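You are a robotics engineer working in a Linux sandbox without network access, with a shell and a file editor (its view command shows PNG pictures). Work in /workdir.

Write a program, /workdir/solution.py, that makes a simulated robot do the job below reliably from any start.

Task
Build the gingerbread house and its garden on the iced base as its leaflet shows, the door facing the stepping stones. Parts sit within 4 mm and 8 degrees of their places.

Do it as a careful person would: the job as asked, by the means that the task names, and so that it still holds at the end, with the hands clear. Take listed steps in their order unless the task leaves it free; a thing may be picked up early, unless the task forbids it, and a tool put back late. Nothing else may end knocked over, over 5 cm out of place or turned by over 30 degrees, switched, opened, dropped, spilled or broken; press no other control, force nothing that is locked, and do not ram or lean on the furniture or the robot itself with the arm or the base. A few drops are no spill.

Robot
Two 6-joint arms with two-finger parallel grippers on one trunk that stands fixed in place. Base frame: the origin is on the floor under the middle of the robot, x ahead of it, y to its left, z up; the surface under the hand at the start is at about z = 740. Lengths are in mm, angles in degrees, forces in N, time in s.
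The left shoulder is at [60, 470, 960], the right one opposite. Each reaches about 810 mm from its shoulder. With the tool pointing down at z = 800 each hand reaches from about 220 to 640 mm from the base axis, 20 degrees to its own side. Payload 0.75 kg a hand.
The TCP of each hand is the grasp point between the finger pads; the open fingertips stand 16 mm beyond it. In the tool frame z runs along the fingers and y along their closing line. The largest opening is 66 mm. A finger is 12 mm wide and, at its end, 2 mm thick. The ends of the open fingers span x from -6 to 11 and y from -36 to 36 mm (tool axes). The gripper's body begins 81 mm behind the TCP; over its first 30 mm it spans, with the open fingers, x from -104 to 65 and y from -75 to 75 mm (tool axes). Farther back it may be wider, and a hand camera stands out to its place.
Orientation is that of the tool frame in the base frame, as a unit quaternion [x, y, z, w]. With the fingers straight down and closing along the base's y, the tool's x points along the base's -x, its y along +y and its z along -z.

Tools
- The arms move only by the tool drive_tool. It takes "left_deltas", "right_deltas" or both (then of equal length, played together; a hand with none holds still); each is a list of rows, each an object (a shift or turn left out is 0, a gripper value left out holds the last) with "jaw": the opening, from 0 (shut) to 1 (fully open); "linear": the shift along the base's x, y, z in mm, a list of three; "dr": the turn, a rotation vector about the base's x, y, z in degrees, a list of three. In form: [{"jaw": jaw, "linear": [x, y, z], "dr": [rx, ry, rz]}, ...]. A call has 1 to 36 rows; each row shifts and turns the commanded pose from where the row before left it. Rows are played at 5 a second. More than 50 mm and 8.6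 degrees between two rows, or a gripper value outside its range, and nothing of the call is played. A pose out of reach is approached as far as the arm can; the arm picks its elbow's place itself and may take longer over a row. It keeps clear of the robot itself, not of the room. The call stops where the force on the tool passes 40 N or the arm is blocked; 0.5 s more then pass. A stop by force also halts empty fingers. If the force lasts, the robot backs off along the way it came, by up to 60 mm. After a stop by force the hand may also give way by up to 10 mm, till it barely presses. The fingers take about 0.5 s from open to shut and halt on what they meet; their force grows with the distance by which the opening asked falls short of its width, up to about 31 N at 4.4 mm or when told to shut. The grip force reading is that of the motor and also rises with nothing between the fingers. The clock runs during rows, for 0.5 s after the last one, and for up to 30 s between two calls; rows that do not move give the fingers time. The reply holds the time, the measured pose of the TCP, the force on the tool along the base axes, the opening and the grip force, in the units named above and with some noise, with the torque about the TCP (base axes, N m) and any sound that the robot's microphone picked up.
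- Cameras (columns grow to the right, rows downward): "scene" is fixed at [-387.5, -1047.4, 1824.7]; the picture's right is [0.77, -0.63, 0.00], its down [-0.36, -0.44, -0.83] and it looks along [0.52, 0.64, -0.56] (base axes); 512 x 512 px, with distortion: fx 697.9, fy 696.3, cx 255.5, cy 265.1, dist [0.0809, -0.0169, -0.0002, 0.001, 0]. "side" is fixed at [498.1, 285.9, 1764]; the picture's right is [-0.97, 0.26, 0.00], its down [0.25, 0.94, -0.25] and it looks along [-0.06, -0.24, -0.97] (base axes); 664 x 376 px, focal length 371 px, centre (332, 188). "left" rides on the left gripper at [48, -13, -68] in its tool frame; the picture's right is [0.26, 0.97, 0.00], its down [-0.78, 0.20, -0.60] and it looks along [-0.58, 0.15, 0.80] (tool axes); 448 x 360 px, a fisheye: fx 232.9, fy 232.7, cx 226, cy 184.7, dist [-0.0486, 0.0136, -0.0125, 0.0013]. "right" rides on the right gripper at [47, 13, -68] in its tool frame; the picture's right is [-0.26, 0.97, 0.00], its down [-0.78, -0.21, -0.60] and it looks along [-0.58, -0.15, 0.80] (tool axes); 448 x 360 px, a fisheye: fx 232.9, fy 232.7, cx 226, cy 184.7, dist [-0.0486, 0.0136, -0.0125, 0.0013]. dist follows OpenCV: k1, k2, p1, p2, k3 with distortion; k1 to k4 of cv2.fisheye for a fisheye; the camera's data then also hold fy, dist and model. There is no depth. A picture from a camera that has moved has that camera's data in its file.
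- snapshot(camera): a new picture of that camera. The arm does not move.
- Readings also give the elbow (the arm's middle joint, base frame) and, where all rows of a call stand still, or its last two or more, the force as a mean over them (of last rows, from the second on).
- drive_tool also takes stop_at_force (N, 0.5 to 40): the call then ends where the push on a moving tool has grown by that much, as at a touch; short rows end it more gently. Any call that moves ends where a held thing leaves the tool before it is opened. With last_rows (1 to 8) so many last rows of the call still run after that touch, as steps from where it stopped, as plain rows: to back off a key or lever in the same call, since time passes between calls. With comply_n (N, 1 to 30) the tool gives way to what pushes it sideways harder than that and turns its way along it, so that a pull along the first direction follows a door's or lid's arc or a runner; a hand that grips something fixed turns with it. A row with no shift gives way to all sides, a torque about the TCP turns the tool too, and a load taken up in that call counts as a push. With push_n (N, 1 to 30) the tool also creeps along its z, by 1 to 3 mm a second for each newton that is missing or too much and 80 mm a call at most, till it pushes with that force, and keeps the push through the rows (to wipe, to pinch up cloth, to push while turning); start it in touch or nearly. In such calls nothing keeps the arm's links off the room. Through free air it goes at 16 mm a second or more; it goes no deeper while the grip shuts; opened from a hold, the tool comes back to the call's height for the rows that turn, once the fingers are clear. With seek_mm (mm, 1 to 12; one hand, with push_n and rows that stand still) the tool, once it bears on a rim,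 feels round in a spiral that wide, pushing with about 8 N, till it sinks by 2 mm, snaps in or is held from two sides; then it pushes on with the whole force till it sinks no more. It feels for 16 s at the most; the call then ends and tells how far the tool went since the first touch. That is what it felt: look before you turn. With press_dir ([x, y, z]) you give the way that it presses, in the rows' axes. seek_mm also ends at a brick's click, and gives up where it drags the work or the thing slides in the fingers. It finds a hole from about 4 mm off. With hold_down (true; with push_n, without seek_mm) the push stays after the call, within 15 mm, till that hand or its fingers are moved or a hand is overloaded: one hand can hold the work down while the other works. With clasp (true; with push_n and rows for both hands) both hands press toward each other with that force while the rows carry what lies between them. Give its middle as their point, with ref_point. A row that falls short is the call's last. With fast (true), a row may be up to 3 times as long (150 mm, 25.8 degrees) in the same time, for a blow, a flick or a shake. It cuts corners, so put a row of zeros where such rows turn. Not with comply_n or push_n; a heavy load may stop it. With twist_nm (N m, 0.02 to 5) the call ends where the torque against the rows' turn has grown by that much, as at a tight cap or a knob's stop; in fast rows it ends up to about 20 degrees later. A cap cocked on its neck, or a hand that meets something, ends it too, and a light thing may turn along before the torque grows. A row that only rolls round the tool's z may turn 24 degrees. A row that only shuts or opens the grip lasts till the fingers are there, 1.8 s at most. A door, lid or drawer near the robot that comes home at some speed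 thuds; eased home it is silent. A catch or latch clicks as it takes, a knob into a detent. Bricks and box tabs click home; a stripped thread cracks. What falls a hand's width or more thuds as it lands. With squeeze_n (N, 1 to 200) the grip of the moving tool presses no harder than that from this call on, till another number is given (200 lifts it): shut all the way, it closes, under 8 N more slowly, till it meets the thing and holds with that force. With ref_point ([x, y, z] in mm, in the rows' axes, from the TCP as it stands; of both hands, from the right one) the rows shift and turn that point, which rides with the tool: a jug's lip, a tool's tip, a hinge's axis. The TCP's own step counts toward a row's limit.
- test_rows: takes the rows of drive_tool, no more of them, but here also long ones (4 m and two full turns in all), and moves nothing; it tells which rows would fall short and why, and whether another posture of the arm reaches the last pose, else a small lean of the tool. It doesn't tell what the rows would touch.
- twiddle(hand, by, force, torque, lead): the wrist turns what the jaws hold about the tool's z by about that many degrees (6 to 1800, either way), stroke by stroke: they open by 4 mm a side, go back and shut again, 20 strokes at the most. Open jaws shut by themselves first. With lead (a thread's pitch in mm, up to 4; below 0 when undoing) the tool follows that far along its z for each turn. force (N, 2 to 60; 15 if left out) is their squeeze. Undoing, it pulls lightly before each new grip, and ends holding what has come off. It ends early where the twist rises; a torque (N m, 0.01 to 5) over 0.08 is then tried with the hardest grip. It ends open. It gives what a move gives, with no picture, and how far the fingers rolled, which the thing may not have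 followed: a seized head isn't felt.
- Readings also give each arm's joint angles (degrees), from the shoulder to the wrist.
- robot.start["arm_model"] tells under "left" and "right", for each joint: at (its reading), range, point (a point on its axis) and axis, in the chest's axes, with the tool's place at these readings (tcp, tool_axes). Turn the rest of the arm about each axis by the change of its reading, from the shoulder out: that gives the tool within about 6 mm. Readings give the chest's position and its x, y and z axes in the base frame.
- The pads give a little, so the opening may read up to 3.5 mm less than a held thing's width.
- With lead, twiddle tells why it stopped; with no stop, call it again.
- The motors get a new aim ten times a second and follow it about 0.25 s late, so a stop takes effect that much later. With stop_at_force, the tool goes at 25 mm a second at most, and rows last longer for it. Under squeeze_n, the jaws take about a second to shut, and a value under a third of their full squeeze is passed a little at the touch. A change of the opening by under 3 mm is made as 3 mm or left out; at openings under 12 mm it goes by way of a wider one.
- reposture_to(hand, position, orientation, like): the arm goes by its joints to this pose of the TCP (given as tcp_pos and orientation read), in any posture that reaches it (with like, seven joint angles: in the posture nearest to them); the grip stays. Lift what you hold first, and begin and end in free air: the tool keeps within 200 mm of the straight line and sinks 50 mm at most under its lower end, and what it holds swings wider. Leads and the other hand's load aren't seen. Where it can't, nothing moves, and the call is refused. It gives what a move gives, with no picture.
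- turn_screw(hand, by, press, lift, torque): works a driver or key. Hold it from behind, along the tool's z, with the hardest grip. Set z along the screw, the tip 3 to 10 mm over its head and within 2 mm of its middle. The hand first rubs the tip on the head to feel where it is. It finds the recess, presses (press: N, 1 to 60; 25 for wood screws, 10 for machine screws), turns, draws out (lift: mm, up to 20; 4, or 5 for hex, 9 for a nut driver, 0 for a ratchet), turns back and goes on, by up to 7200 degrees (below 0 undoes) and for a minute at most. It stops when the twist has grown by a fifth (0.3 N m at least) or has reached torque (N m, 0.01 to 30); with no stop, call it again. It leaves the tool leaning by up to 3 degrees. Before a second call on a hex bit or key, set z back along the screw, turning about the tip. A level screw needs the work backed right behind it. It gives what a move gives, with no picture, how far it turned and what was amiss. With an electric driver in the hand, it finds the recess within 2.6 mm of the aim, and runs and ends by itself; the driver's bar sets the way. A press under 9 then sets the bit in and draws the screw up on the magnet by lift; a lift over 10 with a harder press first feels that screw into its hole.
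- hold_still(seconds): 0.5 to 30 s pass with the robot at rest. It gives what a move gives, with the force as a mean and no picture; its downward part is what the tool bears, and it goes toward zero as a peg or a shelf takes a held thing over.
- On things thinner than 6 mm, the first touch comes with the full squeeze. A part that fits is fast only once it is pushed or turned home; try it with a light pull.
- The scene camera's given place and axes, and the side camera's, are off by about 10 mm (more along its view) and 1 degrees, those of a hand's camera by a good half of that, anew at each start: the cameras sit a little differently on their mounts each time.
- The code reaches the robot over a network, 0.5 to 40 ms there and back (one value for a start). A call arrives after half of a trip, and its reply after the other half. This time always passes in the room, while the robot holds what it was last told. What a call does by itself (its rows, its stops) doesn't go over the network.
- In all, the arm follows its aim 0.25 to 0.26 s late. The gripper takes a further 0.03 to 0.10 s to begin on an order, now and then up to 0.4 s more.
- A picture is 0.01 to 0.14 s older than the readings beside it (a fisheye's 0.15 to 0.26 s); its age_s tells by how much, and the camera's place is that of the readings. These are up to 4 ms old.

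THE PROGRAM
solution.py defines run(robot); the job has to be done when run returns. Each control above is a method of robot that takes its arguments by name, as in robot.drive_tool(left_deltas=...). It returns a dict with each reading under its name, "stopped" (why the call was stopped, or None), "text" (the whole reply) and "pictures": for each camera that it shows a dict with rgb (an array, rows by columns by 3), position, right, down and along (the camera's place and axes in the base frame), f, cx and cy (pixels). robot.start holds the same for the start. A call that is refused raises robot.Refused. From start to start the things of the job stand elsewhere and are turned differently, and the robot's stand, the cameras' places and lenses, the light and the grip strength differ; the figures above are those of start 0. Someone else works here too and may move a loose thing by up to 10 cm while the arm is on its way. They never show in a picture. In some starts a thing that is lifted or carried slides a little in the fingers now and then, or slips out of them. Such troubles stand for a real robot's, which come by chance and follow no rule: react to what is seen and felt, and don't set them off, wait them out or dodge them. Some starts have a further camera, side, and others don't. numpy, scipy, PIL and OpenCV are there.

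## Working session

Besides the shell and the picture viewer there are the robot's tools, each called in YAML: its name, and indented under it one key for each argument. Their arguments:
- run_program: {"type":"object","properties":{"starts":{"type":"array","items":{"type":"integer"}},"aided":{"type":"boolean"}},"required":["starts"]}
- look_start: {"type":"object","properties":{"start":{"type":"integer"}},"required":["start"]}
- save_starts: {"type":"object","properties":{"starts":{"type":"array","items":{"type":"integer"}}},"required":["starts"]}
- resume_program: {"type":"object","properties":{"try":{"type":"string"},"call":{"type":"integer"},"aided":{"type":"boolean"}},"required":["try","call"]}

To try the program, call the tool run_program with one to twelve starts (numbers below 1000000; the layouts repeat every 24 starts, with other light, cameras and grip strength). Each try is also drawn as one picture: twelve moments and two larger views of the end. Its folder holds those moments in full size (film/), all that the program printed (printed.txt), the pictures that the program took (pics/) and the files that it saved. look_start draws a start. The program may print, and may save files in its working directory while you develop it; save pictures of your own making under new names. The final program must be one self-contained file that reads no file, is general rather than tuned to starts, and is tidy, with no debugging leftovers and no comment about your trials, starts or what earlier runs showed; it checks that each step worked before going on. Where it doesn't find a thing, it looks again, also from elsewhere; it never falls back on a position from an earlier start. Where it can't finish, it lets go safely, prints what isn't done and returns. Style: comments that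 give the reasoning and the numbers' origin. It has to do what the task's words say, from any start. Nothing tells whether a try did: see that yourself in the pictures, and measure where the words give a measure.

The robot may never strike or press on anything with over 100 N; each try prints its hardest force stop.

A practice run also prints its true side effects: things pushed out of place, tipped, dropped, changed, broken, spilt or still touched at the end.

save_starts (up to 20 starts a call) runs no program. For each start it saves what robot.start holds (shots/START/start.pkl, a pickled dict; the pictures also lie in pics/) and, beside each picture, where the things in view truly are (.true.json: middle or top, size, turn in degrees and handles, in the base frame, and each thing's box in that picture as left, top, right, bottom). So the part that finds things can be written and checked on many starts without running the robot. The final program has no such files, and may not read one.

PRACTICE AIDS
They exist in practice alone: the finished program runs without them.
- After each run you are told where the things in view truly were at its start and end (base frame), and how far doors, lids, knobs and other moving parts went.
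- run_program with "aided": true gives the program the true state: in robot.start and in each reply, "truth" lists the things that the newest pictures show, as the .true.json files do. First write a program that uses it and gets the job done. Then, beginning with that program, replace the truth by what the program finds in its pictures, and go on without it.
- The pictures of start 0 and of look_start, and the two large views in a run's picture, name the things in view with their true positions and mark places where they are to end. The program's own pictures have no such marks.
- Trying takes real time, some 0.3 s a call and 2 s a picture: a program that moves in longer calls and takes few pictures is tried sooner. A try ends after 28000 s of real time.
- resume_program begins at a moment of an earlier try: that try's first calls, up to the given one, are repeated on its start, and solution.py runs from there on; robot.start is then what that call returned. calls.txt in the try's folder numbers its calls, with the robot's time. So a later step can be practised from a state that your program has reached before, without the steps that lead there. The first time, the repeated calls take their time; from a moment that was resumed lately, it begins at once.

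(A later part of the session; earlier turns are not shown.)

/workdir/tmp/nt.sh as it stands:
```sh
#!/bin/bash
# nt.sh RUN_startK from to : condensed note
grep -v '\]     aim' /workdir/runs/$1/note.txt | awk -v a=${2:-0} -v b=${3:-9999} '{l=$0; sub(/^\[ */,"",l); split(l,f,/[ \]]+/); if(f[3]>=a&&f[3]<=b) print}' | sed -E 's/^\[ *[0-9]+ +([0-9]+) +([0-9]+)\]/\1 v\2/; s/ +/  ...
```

run_program:
  starts: [174,175,176,177,178,179,180,192,193]
  aided: true

```text
start 174: the program ran to its end; ended at 1758 s after 1259 calls; force stops 0; side effects: none; picture: runs/042_start174/film.png
truly, at the start (base frame, mm): iced base middle [509.0, 30.0, 749.0], turned -94.0 degrees; side wall middle [462.0, 342.0, 775.0], turned -94.0 degrees; footed tree half middle [383.0, 393.0, 779.0], turned -94.0 degrees; pointed tree half middle [377.0, 303.0, 782.0], turned -94.0 degrees; side wall middle [503.0, 339.0, 775.0], turned -94.0 degrees; footed tree half middle [418.0, 300.0, 779.0], turned -94.0 degrees; pointed tree half middle [424.0, 390.0, 782.0], turned -94.0 degrees; door gable middle [584.0, 334.0, 791.0], turned -94.0 degrees; window gable middle [544.0, 337.0, 791.0], turned -94.0 degrees; chocolate fence middle [343.0, 416.0, 764.0], turned -94.0 degrees; chocolate fence middle [339.0, 351.0, 764.0], turned -94.0 degrees; chocolate fence middle [335.0, 285.0, 764.0], turned -94.0 degrees; lollipop middle [582.0, -364.0, 741.0], turned 166.0 degrees; roof panel middle [578.0, -215.0, 755.0], turned -5.0 degrees; lollipop middle [325.0, -135.0, 747.0], turned 176.0 degrees; roof panel middle [722.0, -279.0, 755.0], turned -111.0 degrees
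truly, at the end (base frame, mm): iced base middle [340.0, 80.0, 749.0], turned -99.0 degrees; side wall middle [380.0, 148.0, 779.0], turned -9.0 degrees; footed tree half middle [308.0, -6.0, 782.0], turned -99.0 degrees; pointed tree half middle [307.0, -7.0, 795.0], turned 171.0 degrees; side wall middle [366.0, 67.0, 779.0], turned -9.0 degrees; footed tree half middle [382.0, -18.0, 782.0], turned 81.0 degrees; pointed tree half middle [382.0, -18.0, 795.0], turned 171.0 degrees; door gable middle [333.0, 114.0, 803.0], turned 80.0 degrees; window gable middle [413.0, 101.0, 803.0], turned -99.0 degrees; chocolate fence middle [245.0, 2.0, 768.0], turned -99.0 degrees; chocolate fence middle [255.0, 63.0, 768.0], turned -99.0 degrees; chocolate fence middle [275.0, 186.0, 768.0], turned 80.0 degrees; lollipop middle [289.0, 88.0, 776.0], turned 120.0 degrees; roof panel middle [367.0, 71.0, 832.0], turned -99.0 degrees; lollipop middle [304.0, 172.0, 776.0], turned 36.0 degrees; roof panel middle [379.0, 144.0, 832.0], turned 81.0 degrees
The house and its garden are built.

start 175: the program ran to its end; ended at 2569 s after 1788 calls; force stops 0; side effects: none; picture: runs/042_start175/film.png
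truly, at the start (base frame, mm): iced base middle [552.0, -20.0, 749.0], turned 22.0 degrees; side wall middle [570.0, 287.0, 775.0], turned -81.0 degrees; footed tree half middle [482.0, 319.0, 779.0], turned -81.0 degrees; pointed tree half middle [496.0, 230.0, 782.0], turned -81.0 degrees; side wall middle [610.0, 294.0, 775.0], turned -81.0 degrees; footed tree half middle [536.0, 237.0, 779.0], turned -81.0 degrees; pointed tree half middle [522.0, 326.0, 782.0], turned -81.0 degrees; door gable middle [691.0, 306.0, 791.0], turned -81.0 degrees; window gable middle [651.0, 300.0, 791.0], turned -81.0 degrees; chocolate fence middle [438.0, 334.0, 764.0], turned -81.0 degrees; chocolate fence middle [448.0, 269.0, 764.0], turned -81.0 degrees; chocolate fence middle [458.0, 204.0, 764.0], turned -81.0 degrees; lollipop middle [590.0, -344.0, 747.0], turned 9.0 degrees; roof panel middle [615.0, -239.0, 755.0], turned 0.0 degrees; lollipop middle [322.0, -270.0, 747.0], turned 114.0 degrees; roof panel middle [708.0, -266.0, 755.0], turned -1.0 degrees
truly, at the end (base frame, mm): iced base middle [371.0, -1.0, 749.0], turned 21.0 degrees; side wall middle [290.0, -3.0, 779.0], turned -69.0 degrees; footed tree half middle [435.0, 84.0, 782.0], turned 21.0 degrees; pointed tree half middle [434.0, 83.0, 795.0], turned -69.0 degrees; side wall middle [368.0, 27.0, 779.0], turned -69.0 degrees; footed tree half middle [462.0, 13.0, 782.0], turned 21.0 degrees; pointed tree half middle [461.0, 14.0, 795.0], turned 111.0 degrees; door gable middle [344.0, -25.0, 803.0], turned -159.0 degrees; window gable middle [315.0, 50.0, 803.0], turned -159.0 degrees; chocolate fence middle [429.0, -66.0, 768.0], turned -159.0 degrees; chocolate fence middle [311.0, -110.0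, 768.0], turned 21.0 degrees; chocolate fence middle [486.0, -44.0, 768.0], turned -160.0 degrees; lollipop middle [393.0, -47.0, 776.0], turned 178.0 degrees; roof panel middle [364.0, 27.0, 832.0], turned 21.0 degrees; lollipop middle [308.0, -80.0, 776.0], turned 178.0 degrees; roof panel middle [295.0, 0.0, 832.0], turned -159.0 degrees
Looking again: the roof was missed.
Looking again: the fence was missed.
Looking again: the fence was missed.
Looking again: the fence was missed.
The house and its garden are built.

start 176: the program ran to its end; ended at 2167 s after 1540 calls; force stops 0; side effects: none; picture: runs/042_start176/film.png
truly, at the start (base frame, mm): iced base middle [552.0, -70.0, 749.0], turned -90.0 degrees; side wall middle [539.0, 187.0, 775.0], turned -89.0 degrees; footed tree half middle [456.0, 231.0, 779.0], turned -89.0 degrees; pointed tree half middle [457.0, 141.0, 782.0], turned -89.0 degrees; side wall middle [580.0, 187.0, 775.0], turned -89.0 degrees; footed tree half middle [498.0, 141.0, 779.0], turned -89.0 degrees; pointed tree half middle [497.0, 231.0, 782.0], turned -89.0 degrees; door gable middle [662.0, 189.0, 791.0], turned -89.0 degrees; window gable middle [621.0, 188.0, 791.0], turned -89.0 degrees; chocolate fence middle [415.0, 251.0, 764.0], turned -89.0 degrees; chocolate fence middle [416.0, 185.0, 764.0], turned -89.0 degrees; chocolate fence middle [417.0, 119.0, 764.0], turned -89.0 degrees; lollipop middle [568.0, -312.0, 747.0], turned 21.0 degrees; roof panel middle [334.0, -48.0, 755.0], turned 63.0 degrees; lollipop middle [336.0, -193.0, 748.0], turned -59.0 degrees; roof panel middle [675.0, -340.0, 755.0], turned 12.0 degrees
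truly, at the end (base frame, mm): iced base middle [375.0, -68.0, 749.0], turned -91.0 degrees; side wall middle [405.0, 7.0, 779.0], turned -1.0 degrees; footed tree half middle [355.0, -157.0, 782.0], turned 89.0 degrees; pointed tree half middle [355.0, -156.0, 795.0], turned -2.0 degrees; side wall middle [403.0, -77.0, 779.0], turned -1.0 degrees; footed tree half middle [431.0, -159.0, 782.0], turned -92.0 degrees; pointed tree half middle [431.0, -159.0, 795.0], turned 177.0 degrees; door gable middle [365.0, -35.0, 803.0], turned -91.0 degrees; window gable middle [444.0, -37.0, 803.0], turned -91.0 degrees; chocolate fence middle [297.0, 28.0, 768.0], turned 89.0 degrees; chocolate fence middle [292.0, -159.0, 768.0], turned -91.0 degrees; chocolate fence middle [294.0, -96.0, 768.0], turned -92.0 degrees; lollipop middle [325.0, -68.0, 776.0], turned 100.0 degrees; roof panel middle [403.0, -73.0, 832.0], turned -91.0 degrees; lollipop middle [326.0, 20.0, 776.0], turned 105.0 degrees; roof panel middle [405.0, 1.0, 832.0], turned 89.0 degrees
Looking again: the roof is no longer where it was.
The house and its garden are built.

start 177: the program ran to its end; ended at 2185 s after 1518 calls; force stops 0; side effects: none; picture: runs/042_start177/film.png
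truly, at the start (base frame, mm): iced base middle [447.0, -7.0, 749.0], turned 178.0 degrees; side wall middle [533.0, 222.0, 775.0], turned -88.0 degrees; footed tree half middle [449.0, 264.0, 779.0], turned -88.0 degrees; pointed tree half middle [452.0, 174.0, 782.0], turned -88.0 degrees; side wall middle [574.0, 223.0, 775.0], turned -88.0 degrees; footed tree half middle [493.0, 175.0, 779.0], turned -88.0 degrees; pointed tree half middle [490.0, 265.0, 782.0], turned -88.0 degrees; door gable middle [656.0, 226.0, 791.0], turned -88.0 degrees; window gable middle [615.0, 224.0, 791.0], turned -88.0 degrees; chocolate fence middle [408.0, 283.0, 764.0], turned -88.0 degrees; chocolate fence middle [410.0, 218.0, 764.0], turned -88.0 degrees; chocolate fence middle [412.0, 152.0, 764.0], turned -88.0 degrees; lollipop middle [309.0, -244.0, 747.0], turned 160.0 degrees; roof panel middle [561.0, -233.0, 755.0], turned 1.0 degrees; lollipop middle [383.0, -214.0, 747.0], turned 15.0 degrees; roof panel middle [687.0, -319.0, 755.0], turned 160.0 degrees
truly, at the end (base frame, mm): iced base middle [358.0, -1.0, 749.0], turned 176.0 degrees; side wall middle [349.0, -29.0, 779.0], turned -93.0 degrees; footed tree half middle [264.0, -53.0, 782.0], turned 176.0 degrees; pointed tree half middle [270.0, 21.0, 795.0], turned 87.0 degrees; side wall middle [433.0, -33.0, 779.0], turned -93.0 degrees; footed tree half middle [270.0, 23.0, 782.0], turned -3.0 degrees; pointed tree half middle [264.0, -52.0, 795.0], turned -93.0 degrees; door gable middle [393.0, 10.0, 803.0], turned -3.0 degrees; window gable middle [389.0, -71.0, 803.0], turned -3.0 degrees; chocolate fence middle [271.0, 85.0, 768.0], turned -3.0 degrees; chocolate fence middle [333.0, 81.0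, 768.0], turned 176.0 degrees; chocolate fence middle [458.0, 74.0, 768.0], turned -4.0 degrees; lollipop middle [359.0, 51.0, 776.0], turned 81.0 degrees; roof panel middle [354.0, -31.0, 832.0], turned 177.0 degrees; lollipop middle [447.0, 47.0, 776.0], turned 12.0 degrees; roof panel middle [428.0, -31.0, 832.0], turned -3.0 degrees
The house and its garden are built.

start 178: the program ran to its end; ended at 2021 s after 1453 calls; force stops 0; side effects: none; picture: runs/042_start178/film.png
truly, at the start (base frame, mm): iced base middle [509.0, -70.0, 749.0], turned -90.0 degrees; side wall middle [487.0, 214.0, 775.0], turned -95.0 degrees; footed tree half middle [409.0, 265.0, 779.0], turned -95.0 degrees; pointed tree half middle [402.0, 176.0, 782.0], turned -95.0 degrees; side wall middle [528.0, 210.0, 775.0], turned -95.0 degrees; footed tree half middle [443.0, 172.0, 779.0], turned -95.0 degrees; pointed tree half middle [450.0, 262.0, 782.0], turned -95.0 degrees; door gable middle [610.0, 204.0, 791.0], turned -95.0 degrees; window gable middle [569.0, 207.0, 791.0], turned -95.0 degrees; chocolate fence middle [370.0, 290.0, 764.0], turned -95.0 degrees; chocolate fence middle [365.0, 224.0, 764.0], turned -95.0 degrees; chocolate fence middle [360.0, 158.0, 764.0], turned -95.0 degrees; lollipop middle [277.0, 54.0, 747.0], turned 119.0 degrees; roof panel middle [552.0, -299.0, 755.0], turned 4.0 degrees; lollipop middle [642.0, -230.0, 747.0], turned 161.0 degrees; roof panel middle [758.0, -384.0, 755.0], turned -39.0 degrees
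truly, at the end (base frame, mm): iced base middle [341.0, -28.0, 749.0], turned -94.0 degrees; side wall middle [374.0, 46.0, 779.0], turned -5.0 degrees; footed tree half middle [391.0, -122.0, 782.0], turned 86.0 degrees; pointed tree half middle [393.0, -121.0, 795.0], turned 176.0 degrees; side wall middle [368.0, -38.0, 779.0], turned -5.0 degrees; footed tree half middle [316.0, -117.0, 782.0], turned -94.0 degrees; pointed tree half middle [316.0, -116.0, 795.0], turned 176.0 degrees; door gable middle [332.0, 7.0, 803.0], turned -95.0 degrees; window gable middle [411.0, 0.0, 803.0], turned -95.0 degrees; chocolate fence middle [252.0, -113.0, 768.0], turned 85.0 degrees; chocolate fence middle [268.0, 72.0, 768.0], turned 86.0 degrees; chocolate fence middle [258.0, -53.0, 768.0], turned 86.0 degrees; lollipop middle [296.0, 62.0, 776.0], turned 18.0 degrees; roof panel middle [367.0, -34.0, 832.0], turned -95.0 degrees; lollipop middle [288.0, -24.0, 776.0], turned 40.0 degrees; roof panel middle [376.0, 40.0, 832.0], turned 85.0 degrees
The roof is not at its place.
The house and its garden are built.

start 179: the program ran to its end; ended at 2918 s after 1950 calls; force stops 0; side effects: none; picture: runs/042_start179/film.png
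truly, at the start (base frame, mm): iced base middle [556.0, -12.0, 749.0], turned 2.0 degrees; side wall middle [444.0, 262.0, 775.0], turned -101.0 degrees; footed tree half middle [372.0, 322.0, 779.0], turned -101.0 degrees; pointed tree half middle [355.0, 234.0, 782.0], turned -101.0 degrees; side wall middle [484.0, 254.0, 775.0], turned -101.0 degrees; footed tree half middle [395.0, 226.0, 779.0], turned -101.0 degrees; pointed tree half middle [413.0, 314.0, 782.0], turned -101.0 degrees; door gable middle [564.0, 238.0, 791.0], turned -101.0 degrees; window gable middle [524.0, 246.0, 791.0], turned -101.0 degrees; chocolate fence middle [336.0, 351.0, 764.0], turned -101.0 degrees; chocolate fence middle [323.0, 286.0, 764.0], turned -101.0 degrees; chocolate fence middle [310.0, 222.0, 764.0], turned -101.0 degrees; lollipop middle [336.0, -30.0, 747.0], turned 89.0 degrees; roof panel middle [322.0, -149.0, 755.0], turned 148.0 degrees; lollipop middle [551.0, -179.0, 747.0], turned 108.0 degrees; roof panel middle [743.0, -273.0, 755.0], turned -14.0 degrees
truly, at the end (base frame, mm): iced base middle [362.0, 5.0, 749.0], turned 10.0 degrees; side wall middle [281.0, 20.0, 779.0], turned 100.0 degrees; footed tree half middle [454.0, 4.0, 782.0], turned -170.0 degrees; pointed tree half middle [454.0, 4.0, 795.0], turned -80.0 degrees; side wall middle [364.0, 35.0, 779.0], turned -80.0 degrees; footed tree half middle [440.0, 77.0, 782.0], turned -170.0 degrees; pointed tree half middle [440.0, 77.0, 795.0], turned 100.0 degrees; door gable middle [329.0, -12.0, 803.0], turned 10.0 degrees; window gable middle [315.0, 67.0, 803.0], turned -170.0 degrees; chocolate fence middle [467.0, -57.0, 768.0], turned 10.0 degrees; chocolate fence middle [282.0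, -92.0, 768.0], turned -170.0 degrees; chocolate fence middle [406.0, -69.0, 768.0], turned 10.0 degrees; lollipop middle [289.0, -59.0, 776.0], turned 178.0 degrees; roof panel middle [359.0, 34.0, 832.0], turned 10.0 degrees; lollipop middle [373.0, -43.0, 776.0], turned 173.0 degrees; roof panel middle [286.0, 21.0, 832.0], turned -170.0 degrees
Looking again: the fence was missed.
Looking again: the fence was missed.
Looking again: the fence was missed.
The house and its garden are built.

start 180: the program ran to its end; ended at 2607 s after 1762 calls; force stops 1, the hardest at 40 N; side effects: none; picture: runs/042_start180/film.png
truly, at the start (base frame, mm): iced base middle [566.0, 28.0, 749.0], turned -84.0 degrees; side wall middle [584.0, 294.0, 775.0], turned -89.0 degrees; footed tree half middle [501.0, 338.0, 779.0], turned -89.0 degrees; pointed tree half middle [503.0, 248.0, 782.0], turned -89.0 degrees; side wall middle [625.0, 295.0, 775.0], turned -89.0 degrees; footed tree half middle [543.0, 248.0, 779.0], turned -89.0 degrees; pointed tree half middle [542.0, 338.0, 782.0], turned -89.0 degrees; door gable middle [707.0, 296.0, 791.0], turned -89.0 degrees; window gable middle [666.0, 296.0, 791.0], turned -89.0 degrees; chocolate fence middle [459.0, 358.0, 764.0], turned -89.0 degrees; chocolate fence middle [461.0, 292.0, 764.0], turned -89.0 degrees; chocolate fence middle [462.0, 226.0, 764.0], turned -89.0 degrees; lollipop middle [259.0, -157.0, 747.0], turned 78.0 degrees; roof panel middle [596.0, -199.0, 755.0], turned 3.0 degrees; lollipop middle [391.0, 135.0, 747.0], turned -65.0 degrees; roof panel middle [706.0, -201.0, 755.0], turned -5.0 degrees
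truly, at the end (base frame, mm): iced base middle [376.0, 15.0, 749.0], turned -68.0 degrees; side wall middle [373.0, 97.0, 779.0], turned 22.0 degrees; footed tree half middle [463.0, -47.0, 782.0], turned 112.0 degrees; pointed tree half middle [462.0, -47.0, 795.0], turned -157.0 degrees; side wall middle [405.0, 19.0, 779.0], turned 22.0 degrees; footed tree half middle [394.0, -75.0, 782.0], turned -68.0 degrees; pointed tree half middle [394.0, -74.0, 795.0], turned 22.0 degrees; door gable middle [352.0, 42.0, 803.0], turned -68.0 degrees; window gable middle [427.0, 72.0, 803.0], turned -68.0 degrees; chocolate fence middle [336.0, -101.0, 768.0], turned 111.0 degrees; chocolate fence middle [312.0, -43.0, 768.0], turned -68.0 degrees; chocolate fence middle [266.0, 72.0, 768.0], turned 112.0 degrees; lollipop middle [294.0, 72.0, 776.0], turned 112.0 degrees; roof panel middle [403.0, 23.0, 832.0], turned -68.0 degrees; lollipop middle [331.0, -6.0, 776.0], turned 112.0 degrees; roof panel middle [377.0, 92.0, 832.0], turned 112.0 degrees
Looking again: the lollipop was missed.
The lollipop is not at its place.
Looking again: the lollipop is no longer where it was.
The house and its garden are built.

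start 192: the program ran to its end; ended at 2041 s after 1340 calls; force stops 0; side effects: none; picture: runs/042_start192/film.png
truly, at the start (base frame, mm): iced base middle [505.0, 56.0, 749.0], turned 179.0 degrees; side wall middle [463.0, 319.0, 775.0], turned -86.0 degrees; footed tree half middle [378.0, 357.0, 779.0], turned -86.0 degrees; pointed tree half middle [385.0, 268.0, 782.0], turned -86.0 degrees; side wall middle [504.0, 322.0, 775.0], turned -86.0 degrees; footed tree half middle [426.0, 271.0, 779.0], turned -86.0 degrees; pointed tree half middle [419.0, 361.0, 782.0], turned -86.0 degrees; door gable middle [586.0, 329.0, 791.0], turned -86.0 degrees; window gable middle [545.0, 325.0, 791.0], turned -86.0 degrees; chocolate fence middle [336.0, 375.0, 764.0], turned -86.0 degrees; chocolate fence middle [341.0, 309.0, 764.0], turned -86.0 degrees; chocolate fence middle [346.0, 244.0, 764.0], turned -86.0 degrees; lollipop middle [394.0, -201.0, 776.0], turned -178.0 degrees; roof panel middle [557.0, -132.0, 755.0], turned -6.0 degrees; lollipop middle [552.0, -277.0, 747.0], turned 61.0 degrees; roof panel middle [700.0, -283.0, 755.0], turned -146.0 degrees
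truly, at the end (base frame, mm): iced base middle [364.0, 51.0, 749.0], turned -177.0 degrees; side wall middle [442.0, 27.0, 779.0], turned -88.0 degrees; footed tree half middle [273.0, 64.0, 782.0], turned -178.0 degrees; pointed tree half middle [272.0, 64.0, 795.0], turned 93.0 degrees; side wall middle [357.0, 22.0, 779.0], turned -87.0 degrees; footed tree half middle [276.0, -10.0, 782.0], turned 3.0 degrees; pointed tree half middle [276.0, -10.0, 795.0], turned 93.0 degrees; door gable middle [398.0, 64.0, 803.0], turned 3.0 degrees; window gable middle [401.0, -16.0, 803.0], turned 3.0 degrees; chocolate fence middle [269.0, 128.0, 768.0], turned 3.0 degrees; chocolate fence middle [331.0, 131.0, 768.0], turned -177.0 degrees; chocolate fence middle [456.0, 136.0, 768.0], turned 3.0 degrees; lollipop middle [448.0, 108.0, 776.0], turned 115.0 degrees; roof panel middle [362.0, 20.0, 832.0], turned -178.0 degrees; lollipop middle [359.0, 105.0, 776.0], turned 3.0 degrees; roof panel middle [436.0, 25.0, 832.0], turned 2.0 degrees
The house and its garden are built.

start 193: the program ran to its end; ended at 3071 s after 2098 calls; force stops 0; side effects: none; picture: runs/042_start193/film.png
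truly, at the start (base frame, mm): iced base middle [556.0, 67.0, 749.0], turned 174.0 degrees; side wall middle [495.0, 310.0, 775.0], turned -91.0 degrees; footed tree half middle [413.0, 356.0, 779.0], turned -91.0 degrees; pointed tree half middle [412.0, 266.0, 782.0], turned -91.0 degrees; side wall middle [536.0, 310.0, 775.0], turned -91.0 degrees; footed tree half middle [453.0, 265.0, 779.0], turned -91.0 degrees; pointed tree half middle [454.0, 355.0, 782.0], turned -91.0 degrees; door gable middle [618.0, 309.0, 791.0], turned -91.0 degrees; window gable middle [577.0, 309.0, 791.0], turned -91.0 degrees; chocolate fence middle [372.0, 377.0, 764.0], turned -91.0 degrees; chocolate fence middle [372.0, 311.0, 764.0], turned -91.0 degrees; chocolate fence middle [371.0, 245.0, 764.0], turned -91.0 degrees; lollipop middle [375.0, -121.0, 747.0], turned 175.0 degrees; roof panel middle [223.0, -213.0, 755.0], turned -25.0 degrees; lollipop middle [308.0, -15.0, 747.0], turned 91.0 degrees; roof panel middle [768.0, -276.0, 755.0], turned -113.0 degrees
truly, at the end (base frame, mm): iced base middle [376.0, 47.0, 749.0], turned 179.0 degrees; side wall middle [453.0, 19.0, 779.0], turned -91.0 degrees; footed tree half middle [287.0, 65.0, 782.0], turned 179.0 degrees; pointed tree half middle [287.0, 64.0, 795.0], turned 89.0 degrees; side wall middle [369.0, 20.0, 779.0], turned -91.0 degrees; footed tree half middle [286.0, -10.0, 782.0], turned 179.0 degrees; pointed tree half middle [285.0, -11.0, 795.0], turned 89.0 degrees; door gable middle [412.0, 59.0, 803.0], turned -1.0 degrees; window gable middle [410.0, -21.0, 803.0], turned 0.0 degrees; chocolate fence middle [286.0, 129.0, 768.0], turned -1.0 degrees; chocolate fence middle [347.0, 128.0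, 768.0], turned -179.0 degrees; chocolate fence middle [472.0, 127.0, 768.0], turned -1.0 degrees; lollipop middle [375.0, 99.0, 776.0], turned -12.0 degrees; roof panel middle [374.0, 21.0, 832.0], turned 179.0 degrees; lollipop middle [464.0, 97.0, 776.0], turned 180.0 degrees; roof panel middle [448.0, 19.0, 832.0], turned -1.0 degrees
Looking again: the right hand has lost its load.
Looking again: the stem is no longer where it was.
Looking again: the lollipop does not go in.
The roof is not at its place.
The house and its garden are built.
```

```bash
cd /workdir/tmp; for k in 175 179 180 193 178 176; do echo == $k; grep -n "TROUBLE\|STOP\|UNSEATED\|REFUSED" ../runs/042_start$k/note.txt | cut -c1-170; done
```

```text
== 175
116:[1323  706 118] pick TROUBLE the roof was missed [('pick', 2379), ('close_on', 2348)]
243:[2513 1331 221] REFUSED reposture_to it found no way there; nothing moved
363:[3539 1809 304] hand_over TROUBLE the fence was missed [('hand_over', 2450), ('close_on', 2348)]
388:[3899 1951 323] hand_over TROUBLE the fence was missed [('hand_over', 2450), ('close_on', 2348)]
416:[4386 2168 347] hand_over TROUBLE the fence was missed [('hand_over', 2450), ('close_on', 2348)]
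== 179
387:[3846 2004 312] pick TROUBLE the fence was missed [('pick', 2379), ('close_on', 2348)]
417:[4187 2199 340] pick TROUBLE the fence was missed [('pick', 2379), ('close_on', 2348)]
444:[4454 2358 362] pick TROUBLE the fence was missed [('pick', 2379), ('close_on', 2348)]
== 180
291:[3155 1668 252] pick TROUBLE the lollipop was missed [('pick', 2379), ('close_on', 2348)]
295:[3282 1752 268] verify UNSEATED lollipop [310.  75. 781.]m0.00 n58 [-0.   0.   0.1  3.6  0.5  0.6]
311:[3375 1801 273] inspect TROUBLE the lollipop is no longer where it was [('inspect', 2810)]
453:[4957 2502 386] STOP stopped in row 1 (left hand): the force on the tool passed its limit at 40 N (the readings are from after the stop); the commanded pose is now th
== 193
115:[1257  718 111] STOP stopped in row 29 (right hand): the held thing left the tool; the commanded pose is now the measured one
116:[1258  719 111] step TROUBLE the right hand has lost its load [('step', 2962), ('build_in', 2921), ('seat', 2605), ('travel', 1290), ('follow', 1091), ('play', 1070),
272:[2571 1407 233] inspect TROUBLE the stem is no longer where it was [('inspect', 2810)]
465:[4436 2236 361] step TROUBLE the lollipop does not go in [('step', 2962), ('build_in', 2921), ('seat', 2634)]
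476:[4602 2331 376] verify UNSEATED roof [352.  26. 824.]m0.91 n470 [ 0.3  0.2 -0.3 -0.8  1.  -0.6]
== 178
118:[1345  739 121] verify UNSEATED roof [369. -34. 834.]m0.83 n461 [-3.6 -0.3  0.6 -0.5  0.1  0. ]
== 176
127:[1485  806 130] inspect TROUBLE the roof is no longer where it was [('inspect', 2810)]
```

```bash
cd /workdir/tmp; W=150 bash nt.sh 042_start175 298 375 | grep -v "confirm\|verify" | head -70; echo; W=150 bash nt.sh 042_start179 305 385 | grep -v "confirm\|verify" | head -50
```

```text
1754 v300 inspect fence [338 336 763]m0.76 n67 [0.7 0.3 0.2 0.5 0.8 -0.5]
1759 v301 pregrasp m0.49 n14 [-2.4 -0.4 -0 1.2 -0.2 0.6]
1768 v301 closed 5.0/6 force 31.8 [-0.7 -1.1 0.3 0 0.1 0]
1772 v302 gauge v1 try0 m0.54 n53 [0.3 0.4 -0.5 -0.4 -0.9 0.3] 
1772 v302 pick True fence [336 335 785] left tilt 30 gap 5.0 slack 41
1786 v304 gauge v2 try0 m0.64 n146 [1.8 -0.2 -1.6 -0.5 1.7 0.9] 
1791 v304 pregrasp m0.65 n146 [1.8 -0.2 -1.6 -0.5 1.7 0.9]
1809 v304 closed 27.1/11 force 0.0 [4.9 4.1 -43 0.1 0.1 0.7]
1809 v304 hand_over TROUBLE the fence was missed [('hand_over', 2450), ('close_on', 2348)]
1867 v314 follow base [368 -0 749]m0.90 n679 [0 0 -0.2 0 -0 0.1]
1867 v314 follow rack [467 288 746]m0.98 n1052 [0.8 -0.1 0.1 0 0 0.1]
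1867 v314 follow block [491 -289 750]m0.04 n1350 [-1.7 1.9 0 0 -0 2.1]
1912 v321 review done
1912 v321 take_stock missing []
1929 v323 gauge v2 try0 m0.59 n150 [0.1 -0.4 -1.6 -0.6 -1.5 0.7] 
1933 v323 pregrasp m0.57 n149 [0.2 -0.4 -1.6 -0.7 -1.6 0.7]
1951 v323 closed 27.1/11 force 0.1 [7.9 -2.6 -42.2 0.6 0.1 1.3]
1951 v323 hand_over TROUBLE the fence was missed [('hand_over', 2450), ('close_on', 2348)]
2018 v332 follow base [368 0 749]m0.90 n783 [-0.3 0.3 -0.2 0 -0 -0]
2018 v332 follow rack [467 288 746]m0.95 n1304 [0.6 -0.4 0.4 0 0 0.1]
2018 v332 follow block [491 -289 750]m0.05 n1037 [-0.4 0.6 0.2 -0 0 -3.7]
2069 v339 sight_base m0.54 n16 [1.2 -0.4 0] | m0.51 n22 [0.5 -0.3 0.3]
2074 v340 sight_base m0.40 n20 [0.6 0 -0] | m0.38 n21 [0.2 -0.5 0.1]
2079 v341 sight_base m0.44 n19 [0.9 -0.2 0] | m0.43 n18 [0.1 -0.4 0.1]
2127 v345 review done
2127 v345 take_stock missing []
2144 v347 gauge v2 try0 m0.63 n146 [-0.2 0.1 0.9 -2 0.3 -0.7] 
2149 v347 pregrasp m0.62 n145 [-0.2 0.1 1 -2 0.3 -0.7]
2168 v347 closed 27.1/11 force 0.1 [2 -1.2 -45.2 -0.2 0.8 -0.1]
2168 v347 hand_over TROUBLE the fence was missed [('hand_over', 2450), ('close_on', 2348)]
2225 v357 follow base [368 0 749]m0.87 n785 [0 -0.3 -0.2 0 -0 -0.1]
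2225 v357 follow rack [467 288 746]m0.99 n1133 [0.8 -0.5 0.1 0 0 0.1]
2225 v357 follow block [491 -289 750]m0.03 n1718 [1.7 2.6 -0 -0 0 1.1]
2266 v363 review done
2266 v363 take_stock missing []
2286 v365 gauge v2 try0 m0.66 n149 [0 0.2 -0.9 -1.5 -20.1 -1.4] 
2289 v365 pregrasp m0.66 n149 [0 0.2 -0.9 -1.5 -20.1 -1.4]
2303 v365 closed 10.7/11 force 22.4 [-2.1 -2.4 -1.9 0 -0 -0.2]
2308 v365 hand_over [397 -165 884]
2314 v366 gauge v1 try0 m0.63 n82 [0.6 0.8 1.1 3 0.1 2.1] 
2324 v368 gauge v2 try0 m0.58 n151 [2.1 -0.8 -0.8 -1.4 -4.7 -0.3] 
2324 v368 lower fence right tilt 60 slack 14
2332 v370 gauge v2 try0 m0.67 n115 [-0.3 -0.4 0.4 -0.5 -0.2 1.1] AT [-1 -1.1 8.8 -0 7.8 0.1]
2338 v372 sight_base m0.72 n146 [0.1 -0.3 0] | m0.00 n7 [-0.4 -0.3 1] | m0.78 n135 [0 0 0.1]
2338 v372 gauge v2 try1 m0.57 n107 [-0.5 0.1 -0.2 0.7 1.7 -1.1] AT [0.6 2 4.7 3.5 1.6 0]
2344 v374 sight_base m0.81 n132 [-0.3 0.1 0] | m0.00 n1 [2.4 -1.3 0.6] | m0.82 n131 [-0 0 0]
2344 v374 gauge v2 try0 m0.59 n102 [-0.2 0.4 -0.4 -0.6 -1 0.9] AT [-0.3 0.5 1 -0.9 -0.8 0]

1962 v306 gauge v2 try0 m0.73 n110 [0.4 -0.6 -0.1 0.2 -0 -0.8] AT [0.3 -0.2 3.3 -0.1 -0.1 0]
1966 v308 sight_base m0.75 n138 [-0.7 2 0.1] | m0.70 n10 [-0.5 -3.1 1.1] | m0.91 n113 [0 -0 -0]
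1966 v308 gauge v2 try0 m0.73 n99 [-0.6 -3 -0.3 0.6 0 -0.6] AT [0.6 0.2 0.4 -0.3 0.2 -0.3]
1974 v310 sight_base m0.76 n164 [0.1 0.2 0] | m0.46 n29 [-0.7 -3.3 0.9] | m0.90 n135 [0.1 0.1 -0.1]
1981 v311 inspect fence [309 221 763]m0.38 n89 [1.3 -0.3 0.3 1.3 -0.3 -0.5]
1987 v312 pregrasp m0.36 n81 [-1.2 -0.4 2.2 1.2 -0.1 -0.2]
2004 v312 closed 37.1/11 force 0.1 [-0.6 0.9 -42.1 0 0.1 0.2]
2004 v312 pick TROUBLE the fence was missed [('pick', 2379), ('close_on', 2348)]
2060 v322 follow base [366 5 749]m0.86 n563 [-0.8 0.1 0.7 -0 -0 0]
2060 v322 follow rack [443 263 746]m0.75 n1203 [-2.4 0.3 -1.1 -0 0.1 -0.5]
2060 v322 follow block [463 -230 750]m0.04 n1110 [1.4 1.7 0.1 -0 0 -4]
2111 v329 sight_base m0.00 n5 [-5.9 -4.8 0.1] | m0.23 n11 [-0.2 -0.3 1.3]
2114 v330 sight_base m0.00 n6 [-6 -6.9 0.2] | m0.25 n12 [-0 -0.3 1.1]
2119 v331 sight_base m0.00 n6 [-5.8 -6.5 0.1] | m0.18 n11 [-0.2 -0.3 1.1]
2130 v332 sight_base m0.38 n28 [-0.8 -2.5 0.1] | m0.47 n53 [-1.1 0 1.2]
2138 v333 sight_base m0.44 n47 [-5.7 4.6 -0.1] | m0.75 n21 [-0.5 0.6 -0.6]
2149 v334 review done
2171 v338 take_stock missing []
2179 v339 inspect fence [304 224 763]m0.77 n82 [1.6 -1.3 0.5 -1.7 -0.8 -1.4]
2184 v340 pregrasp m0.35 n96 [-0.9 -0.1 0.2 -0.6 -0.4 -0.2]
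2199 v340 closed 37.1/11 force 0.2 [-0.6 -0.8 -42.3 -0.2 0.2 0.1]
2199 v340 pick TROUBLE the fence was missed [('pick', 2379), ('close_on', 2348)]
2254 v350 follow base [366 5 749]m0.84 n561 [-1.1 1.2 0.5 -0 -0 0.1]
2254 v350 follow rack [436 263 746]m0.80 n930 [-7.1 -0.1 -0.8 -0 0 -1.4]
2254 v350 follow block [463 -230 750]m0.04 n1155 [-0.9 1.5 0.1 0 -0 1.5]
2281 v354 sight_base m0.90 n435 [-1 0.9 -0.3] | m0.64 n41 [-0.3 -0.3 0.3] | m0.92 n115 [-0.2 -0.2 -0.3] | m0.91 n153 [0.4 -0.6 -0.3] | m0.97 n120 [0.2
2296 v355 sight_base m0.24 n43 [2.5 -2.2 0] | m0.47 n49 [-0.5 -0.3 0.9]
2307 v356 review done
2328 v360 take_stock missing []
2336 v361 inspect fence [300 224 762]m0.75 n59 [1.7 1.9 -0.1 -5.8 0.3 0.2]
2342 v362 pregrasp m0.28 n85 [-1.3 -0.7 0.8 2.6 -0.2 -0.2]
2358 v362 closed 38.1/11 force 0.1 [0.3 -0.1 -40.7 -0.5 0.2 0.2]
2358 v362 pick TROUBLE the fence was missed [('pick', 2379), ('close_on', 2348)]
2412 v372 follow base [364 5 749]m0.77 n673 [0.8 1.1 -0.3 0 0 0.2]
2412 v372 follow rack [430 264 746]m0.53 n1594 [-6.1 1.1 -0.8 -0 -0 -1]
2412 v372 follow block [463 -230 750]m0.04 n1101 [-1.5 1.8 0.1 0 0 0.2]
2438 v376 sight_base m0.85 n400 [1.3 0.8 0.1] | m0.55 n71 [-0.5 -0 0] | m0.92 n64 [0.1 -0.1 -0] | m0.99 n120 [0.2 -0 -0.3] | m0.88 n145 [-0.1 0 0.2]
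2451 v377 sight_base m0.24 n27 [-0.6 5 -0] | m0.21 n12 [-0.2 -0.6 0.3]
2458 v378 sight_base m0.46 n11 [-0.2 -2.1 0] | m0.45 n13 [0 -0.3 1]
2463 v379 sight_base m0.00 n7 [-3.1 -5.9 0.2] | m0.36 n13 [-0.1 -0.3 1.1]
2486 v381 sight_base m0.91 n80 [1.9 -0.7 -0] | m0.91 n80 [-0 0 -0.1]
2494 v382 sight_base m0.28 n23 [-0 0 0] | m0.46 n33 [-0.1 -0.5 0.8]
2502 v383 sight_base m0.15 n11 [0.4 -0.4 0] | m0.54 n17 [-0.2 -0.2 1]
2513 v385 review done
```

```bash
cd /workdir/tmp; W=170 bash nt.sh 042_start180 240 290 | grep -v "confirm" | head -40; echo;  W=260 bash nt.sh 042_start180 380 395 | head -30
```

```text
1599 v240 gauge v1 try0 m0.85 n36 [-1.5 0.3 1.2 -0 -0 0] sc [0.56] turn 4 
1610 v242 sight_base m0.74 n218 [-0.2 -0.4 -0.2] | m0.94 n63 [-0.1 -0.1 -0.2] | m0.66 n155 [0.2 0.2 0]
1610 v242 gauge v2 try0 m0.78 n39 [-0 0.1 -0.8 -0 0 -0] sc [0.48 0.51] turn 4 
1610 v242 lower lollipop right tilt 44 slack 23
1620 v244 sight_base m0.65 n228 [0.1 -0.2 -0.4] | m0.89 n70 [-0.2 -0.1 -0.3] | m0.66 n152 [0.3 0.3 0.2]
1620 v244 gauge v2 try0 m0.68 n38 [-0.4 0.1 -0.7 0 0 0] sc [0.4 0.49] turn 2 TIP [0.8 -0.4 10.6] lean 2
1624 v246 sight_base m0.66 n228 [-0 0.2 -0.5] | m0.83 n77 [-0.2 -0.1 -0.4] | m0.64 n147 [0.3 0.3 0.1]
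1624 v246 gauge v2 try0 m0.74 n38 [-0.4 0.7 0.1 -0 0 0] sc [0.39 0.51] turn 3 TIP [0.5 -0.2 7] lean 2
1628 v248 sight_base m0.73 n206 [-0 -0.1 -0.5] | m0.87 n88 [-0.1 -0.1 -0.4] | m0.67 n121 [0.3 0.3 -0]
1628 v248 gauge v2 try0 m0.81 n39 [-0.3 1.1 -0.6 0 -0 -0] sc [0.4 0.53] turn 3 TIP [-0.4 -0.5 0.4] lean 2
1635 v250 sight_base m0.77 n260 [0 0.2 -0.3] | m0.90 n121 [-0.1 -0.1 -0.2] | m0.67 n142 [0.3 0.2 0]
1635 v250 verify SEATED lollipop [297 72 776]m0.72 n146 [1.1 3.7 0.3 -5.2 0.7 -1.2]
1644 v251 inspect lollipop [262 213 748]m1.00 n77 [0.9 0.1 0 -1.8 -0.6 0.2]
1656 v252 pregrasp m0.89 n90 [-0.2 -0.1 0 0.2 -1.4 0.4]
1668 v252 closed 33.9/23 force 0.0 [0.6 -0 -44.8 0.3 0.5 -0.1]
1668 v252 pick TROUBLE the lollipop was missed [('pick', 2379), ('close_on', 2348)]
1716 v262 follow base [378 13 750]m0.86 n456 [0.4 0.7 0.2 -0 -0 0.2]
1716 v262 follow rack [442 296 747]m0.92 n1426 [-2.3 5 -0.6 0 -0 -0.2]
1716 v262 follow block [483 -226 750]m0.05 n713 [-3.5 0.2 -0 0 0 0.3]
1752 v268 verify UNSEATED lollipop [310 75 781]m0.00 n58 [-0 0 0.1 3.6 0.5 0.6]
1752 v268 verify SEATED stem [350 -44 767]m0.64 n183 [-0.4 0 0.5 1 -0.8 0.3]
1752 v268 verify SEATED pointed tree [395 -76 796]m0.63 n197 [1 0.8 0.2 0.4 0.3 0.7]
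1752 v268 verify SEATED pointed tree [465 -48 796]m0.66 n92 [1.1 -0.6 0.6 0.1 -0 0.4]
1752 v268 verify SEATED footed tree [465 -48 783]m0.32 n112 [-1.6 0.2 0.4 -3.4 -1.1 -0.5]
1752 v268 verify SEATED footed tree [395 -76 783]m0.23 n176 [-6.2 0.3 -0.4 -5.5 -0.3 0.3]
1752 v268 verify SEATED candy stick [390 57 859]m0.73 n304 [-0.2 -1 -0 -0.1 0.2 -0.3]
1752 v268 verify SEATED roof [405 22 835]m0.84 n507 [0.6 -1.4 0.1 -0.1 0 -0.5]
1752 v268 verify SEATED roof [376 92 835]m0.71 n279 [2.7 1 -0.4 0.3 0.4 -0.6]
1752 v268 verify SEATED door gable [353 42 804]m0.54 n163 [0.4 0.6 -0.2 0.1 -0.2 -0.5]
1752 v268 verify SEATED window gable [427 72 804]m0.48 n68 [0.8 0.4 -0 -0.5 0.2 -0.2]
1752 v268 verify SEATED wall [374 96 780]m0.47 n26 [1 0.1 0 0.5 -0.4 -0.4]
1771 v270 verify SEATED wall [407 18 780]m0.51 n72 [0.1 0.2 -0.4 3.4 -1 -2.5]
1771 v270 review done
1780 v271 take_stock missing []
1801 v273 inspect TROUBLE the lollipop is no longer where it was [('inspect', 2810)]
1860 v283 follow base [378 14 750]m0.86 n526 [-0.1 0.1 0 -0 -0 -0]
1860 v283 follow rack [442 296 747]m0.95 n1055 [-0.3 -1.2 -0.7 0 0 0]
1860 v283 follow block [483 -226 750]m0.03 n1283 [3.3 -0.2 0.1 0 -0 0.1]
1882 v286 verify SEATED stem [350 -44 767]m0.66 n179 [-0.5 0.2 0.3 0.6 0.1 -0.1]
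1882 v286 verify SEATED pointed tree [395 -77 796]m0.56 n167 [0.5 1 0.2 0.2 0.3 -0]

2473 v381 sight_base m0.81 n85 [-0.6 0.1 0.1] | m0.67 n24 [-0 -0 0.3] | m0.88 n62 [0 0.2 0.1]
2473 v381 gauge v2 try0 m0.67 n74 [0.1 0.5 0.1 0.1 -0.1 0.1] AT [1.3 -0.1 6 0.1 0.2 0.4]
2477 v383 sight_base m0.78 n91 [0.1 0 0.2] | m0.64 n25 [0 -0 0.3] | m0.81 n65 [-0 0 0.2]
2477 v383 gauge v2 try0 m0.70 n61 [-0.2 0.6 0 -0.1 -0.2 -0.1] AT [0.2 -0.1 0.8 -0.1 0.5 0.2]
2484 v385 verify SEATED fence [337 -102 769]m0.36 n146 [-2.4 -0.8 0.2 -1.7 -1.1 -0.5]
2502 v386 STOP stopped in row 1 (left hand): the force on the tool passed its limit at 40 N (the readings are from after the stop); the commanded pose is now the measured one
2506 v386 drag rack [526 293 747] [141.67 -1.97 -0]
2514 v388 find_holder rack [526 291 745] -178
2531 v389 drag rack [589 292 745] [57.32 2.91 0]
2539 v391 find_holder rack [586 288 747] -178
2559 v394 verify SEATED fence [337 -102 769]m0.40 n143 [-2.6 -0.2 0.1 -3 -0.4 0.6]
2559 v394 verify SEATED fence [314 -45 769]m0.40 n128 [-2.1 0.8 -0.1 1.2 -0.4 -0.4]
2559 v394 verify SEATED fence [266 71 769]m0.57 n45 [-1.6 -0.9 0 -2.3 -0.6 -0.2]
2559 v394 verify SEATED cap [350 -44 788]m0.82 n98 [0.4 1 0.6 0 0.2 0.1]
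2570 v395 verify SEATED lollipop [297 73 776]m0.60 n108 [-2.8 -2 -1 1.2 -3.3 -0.1]
```

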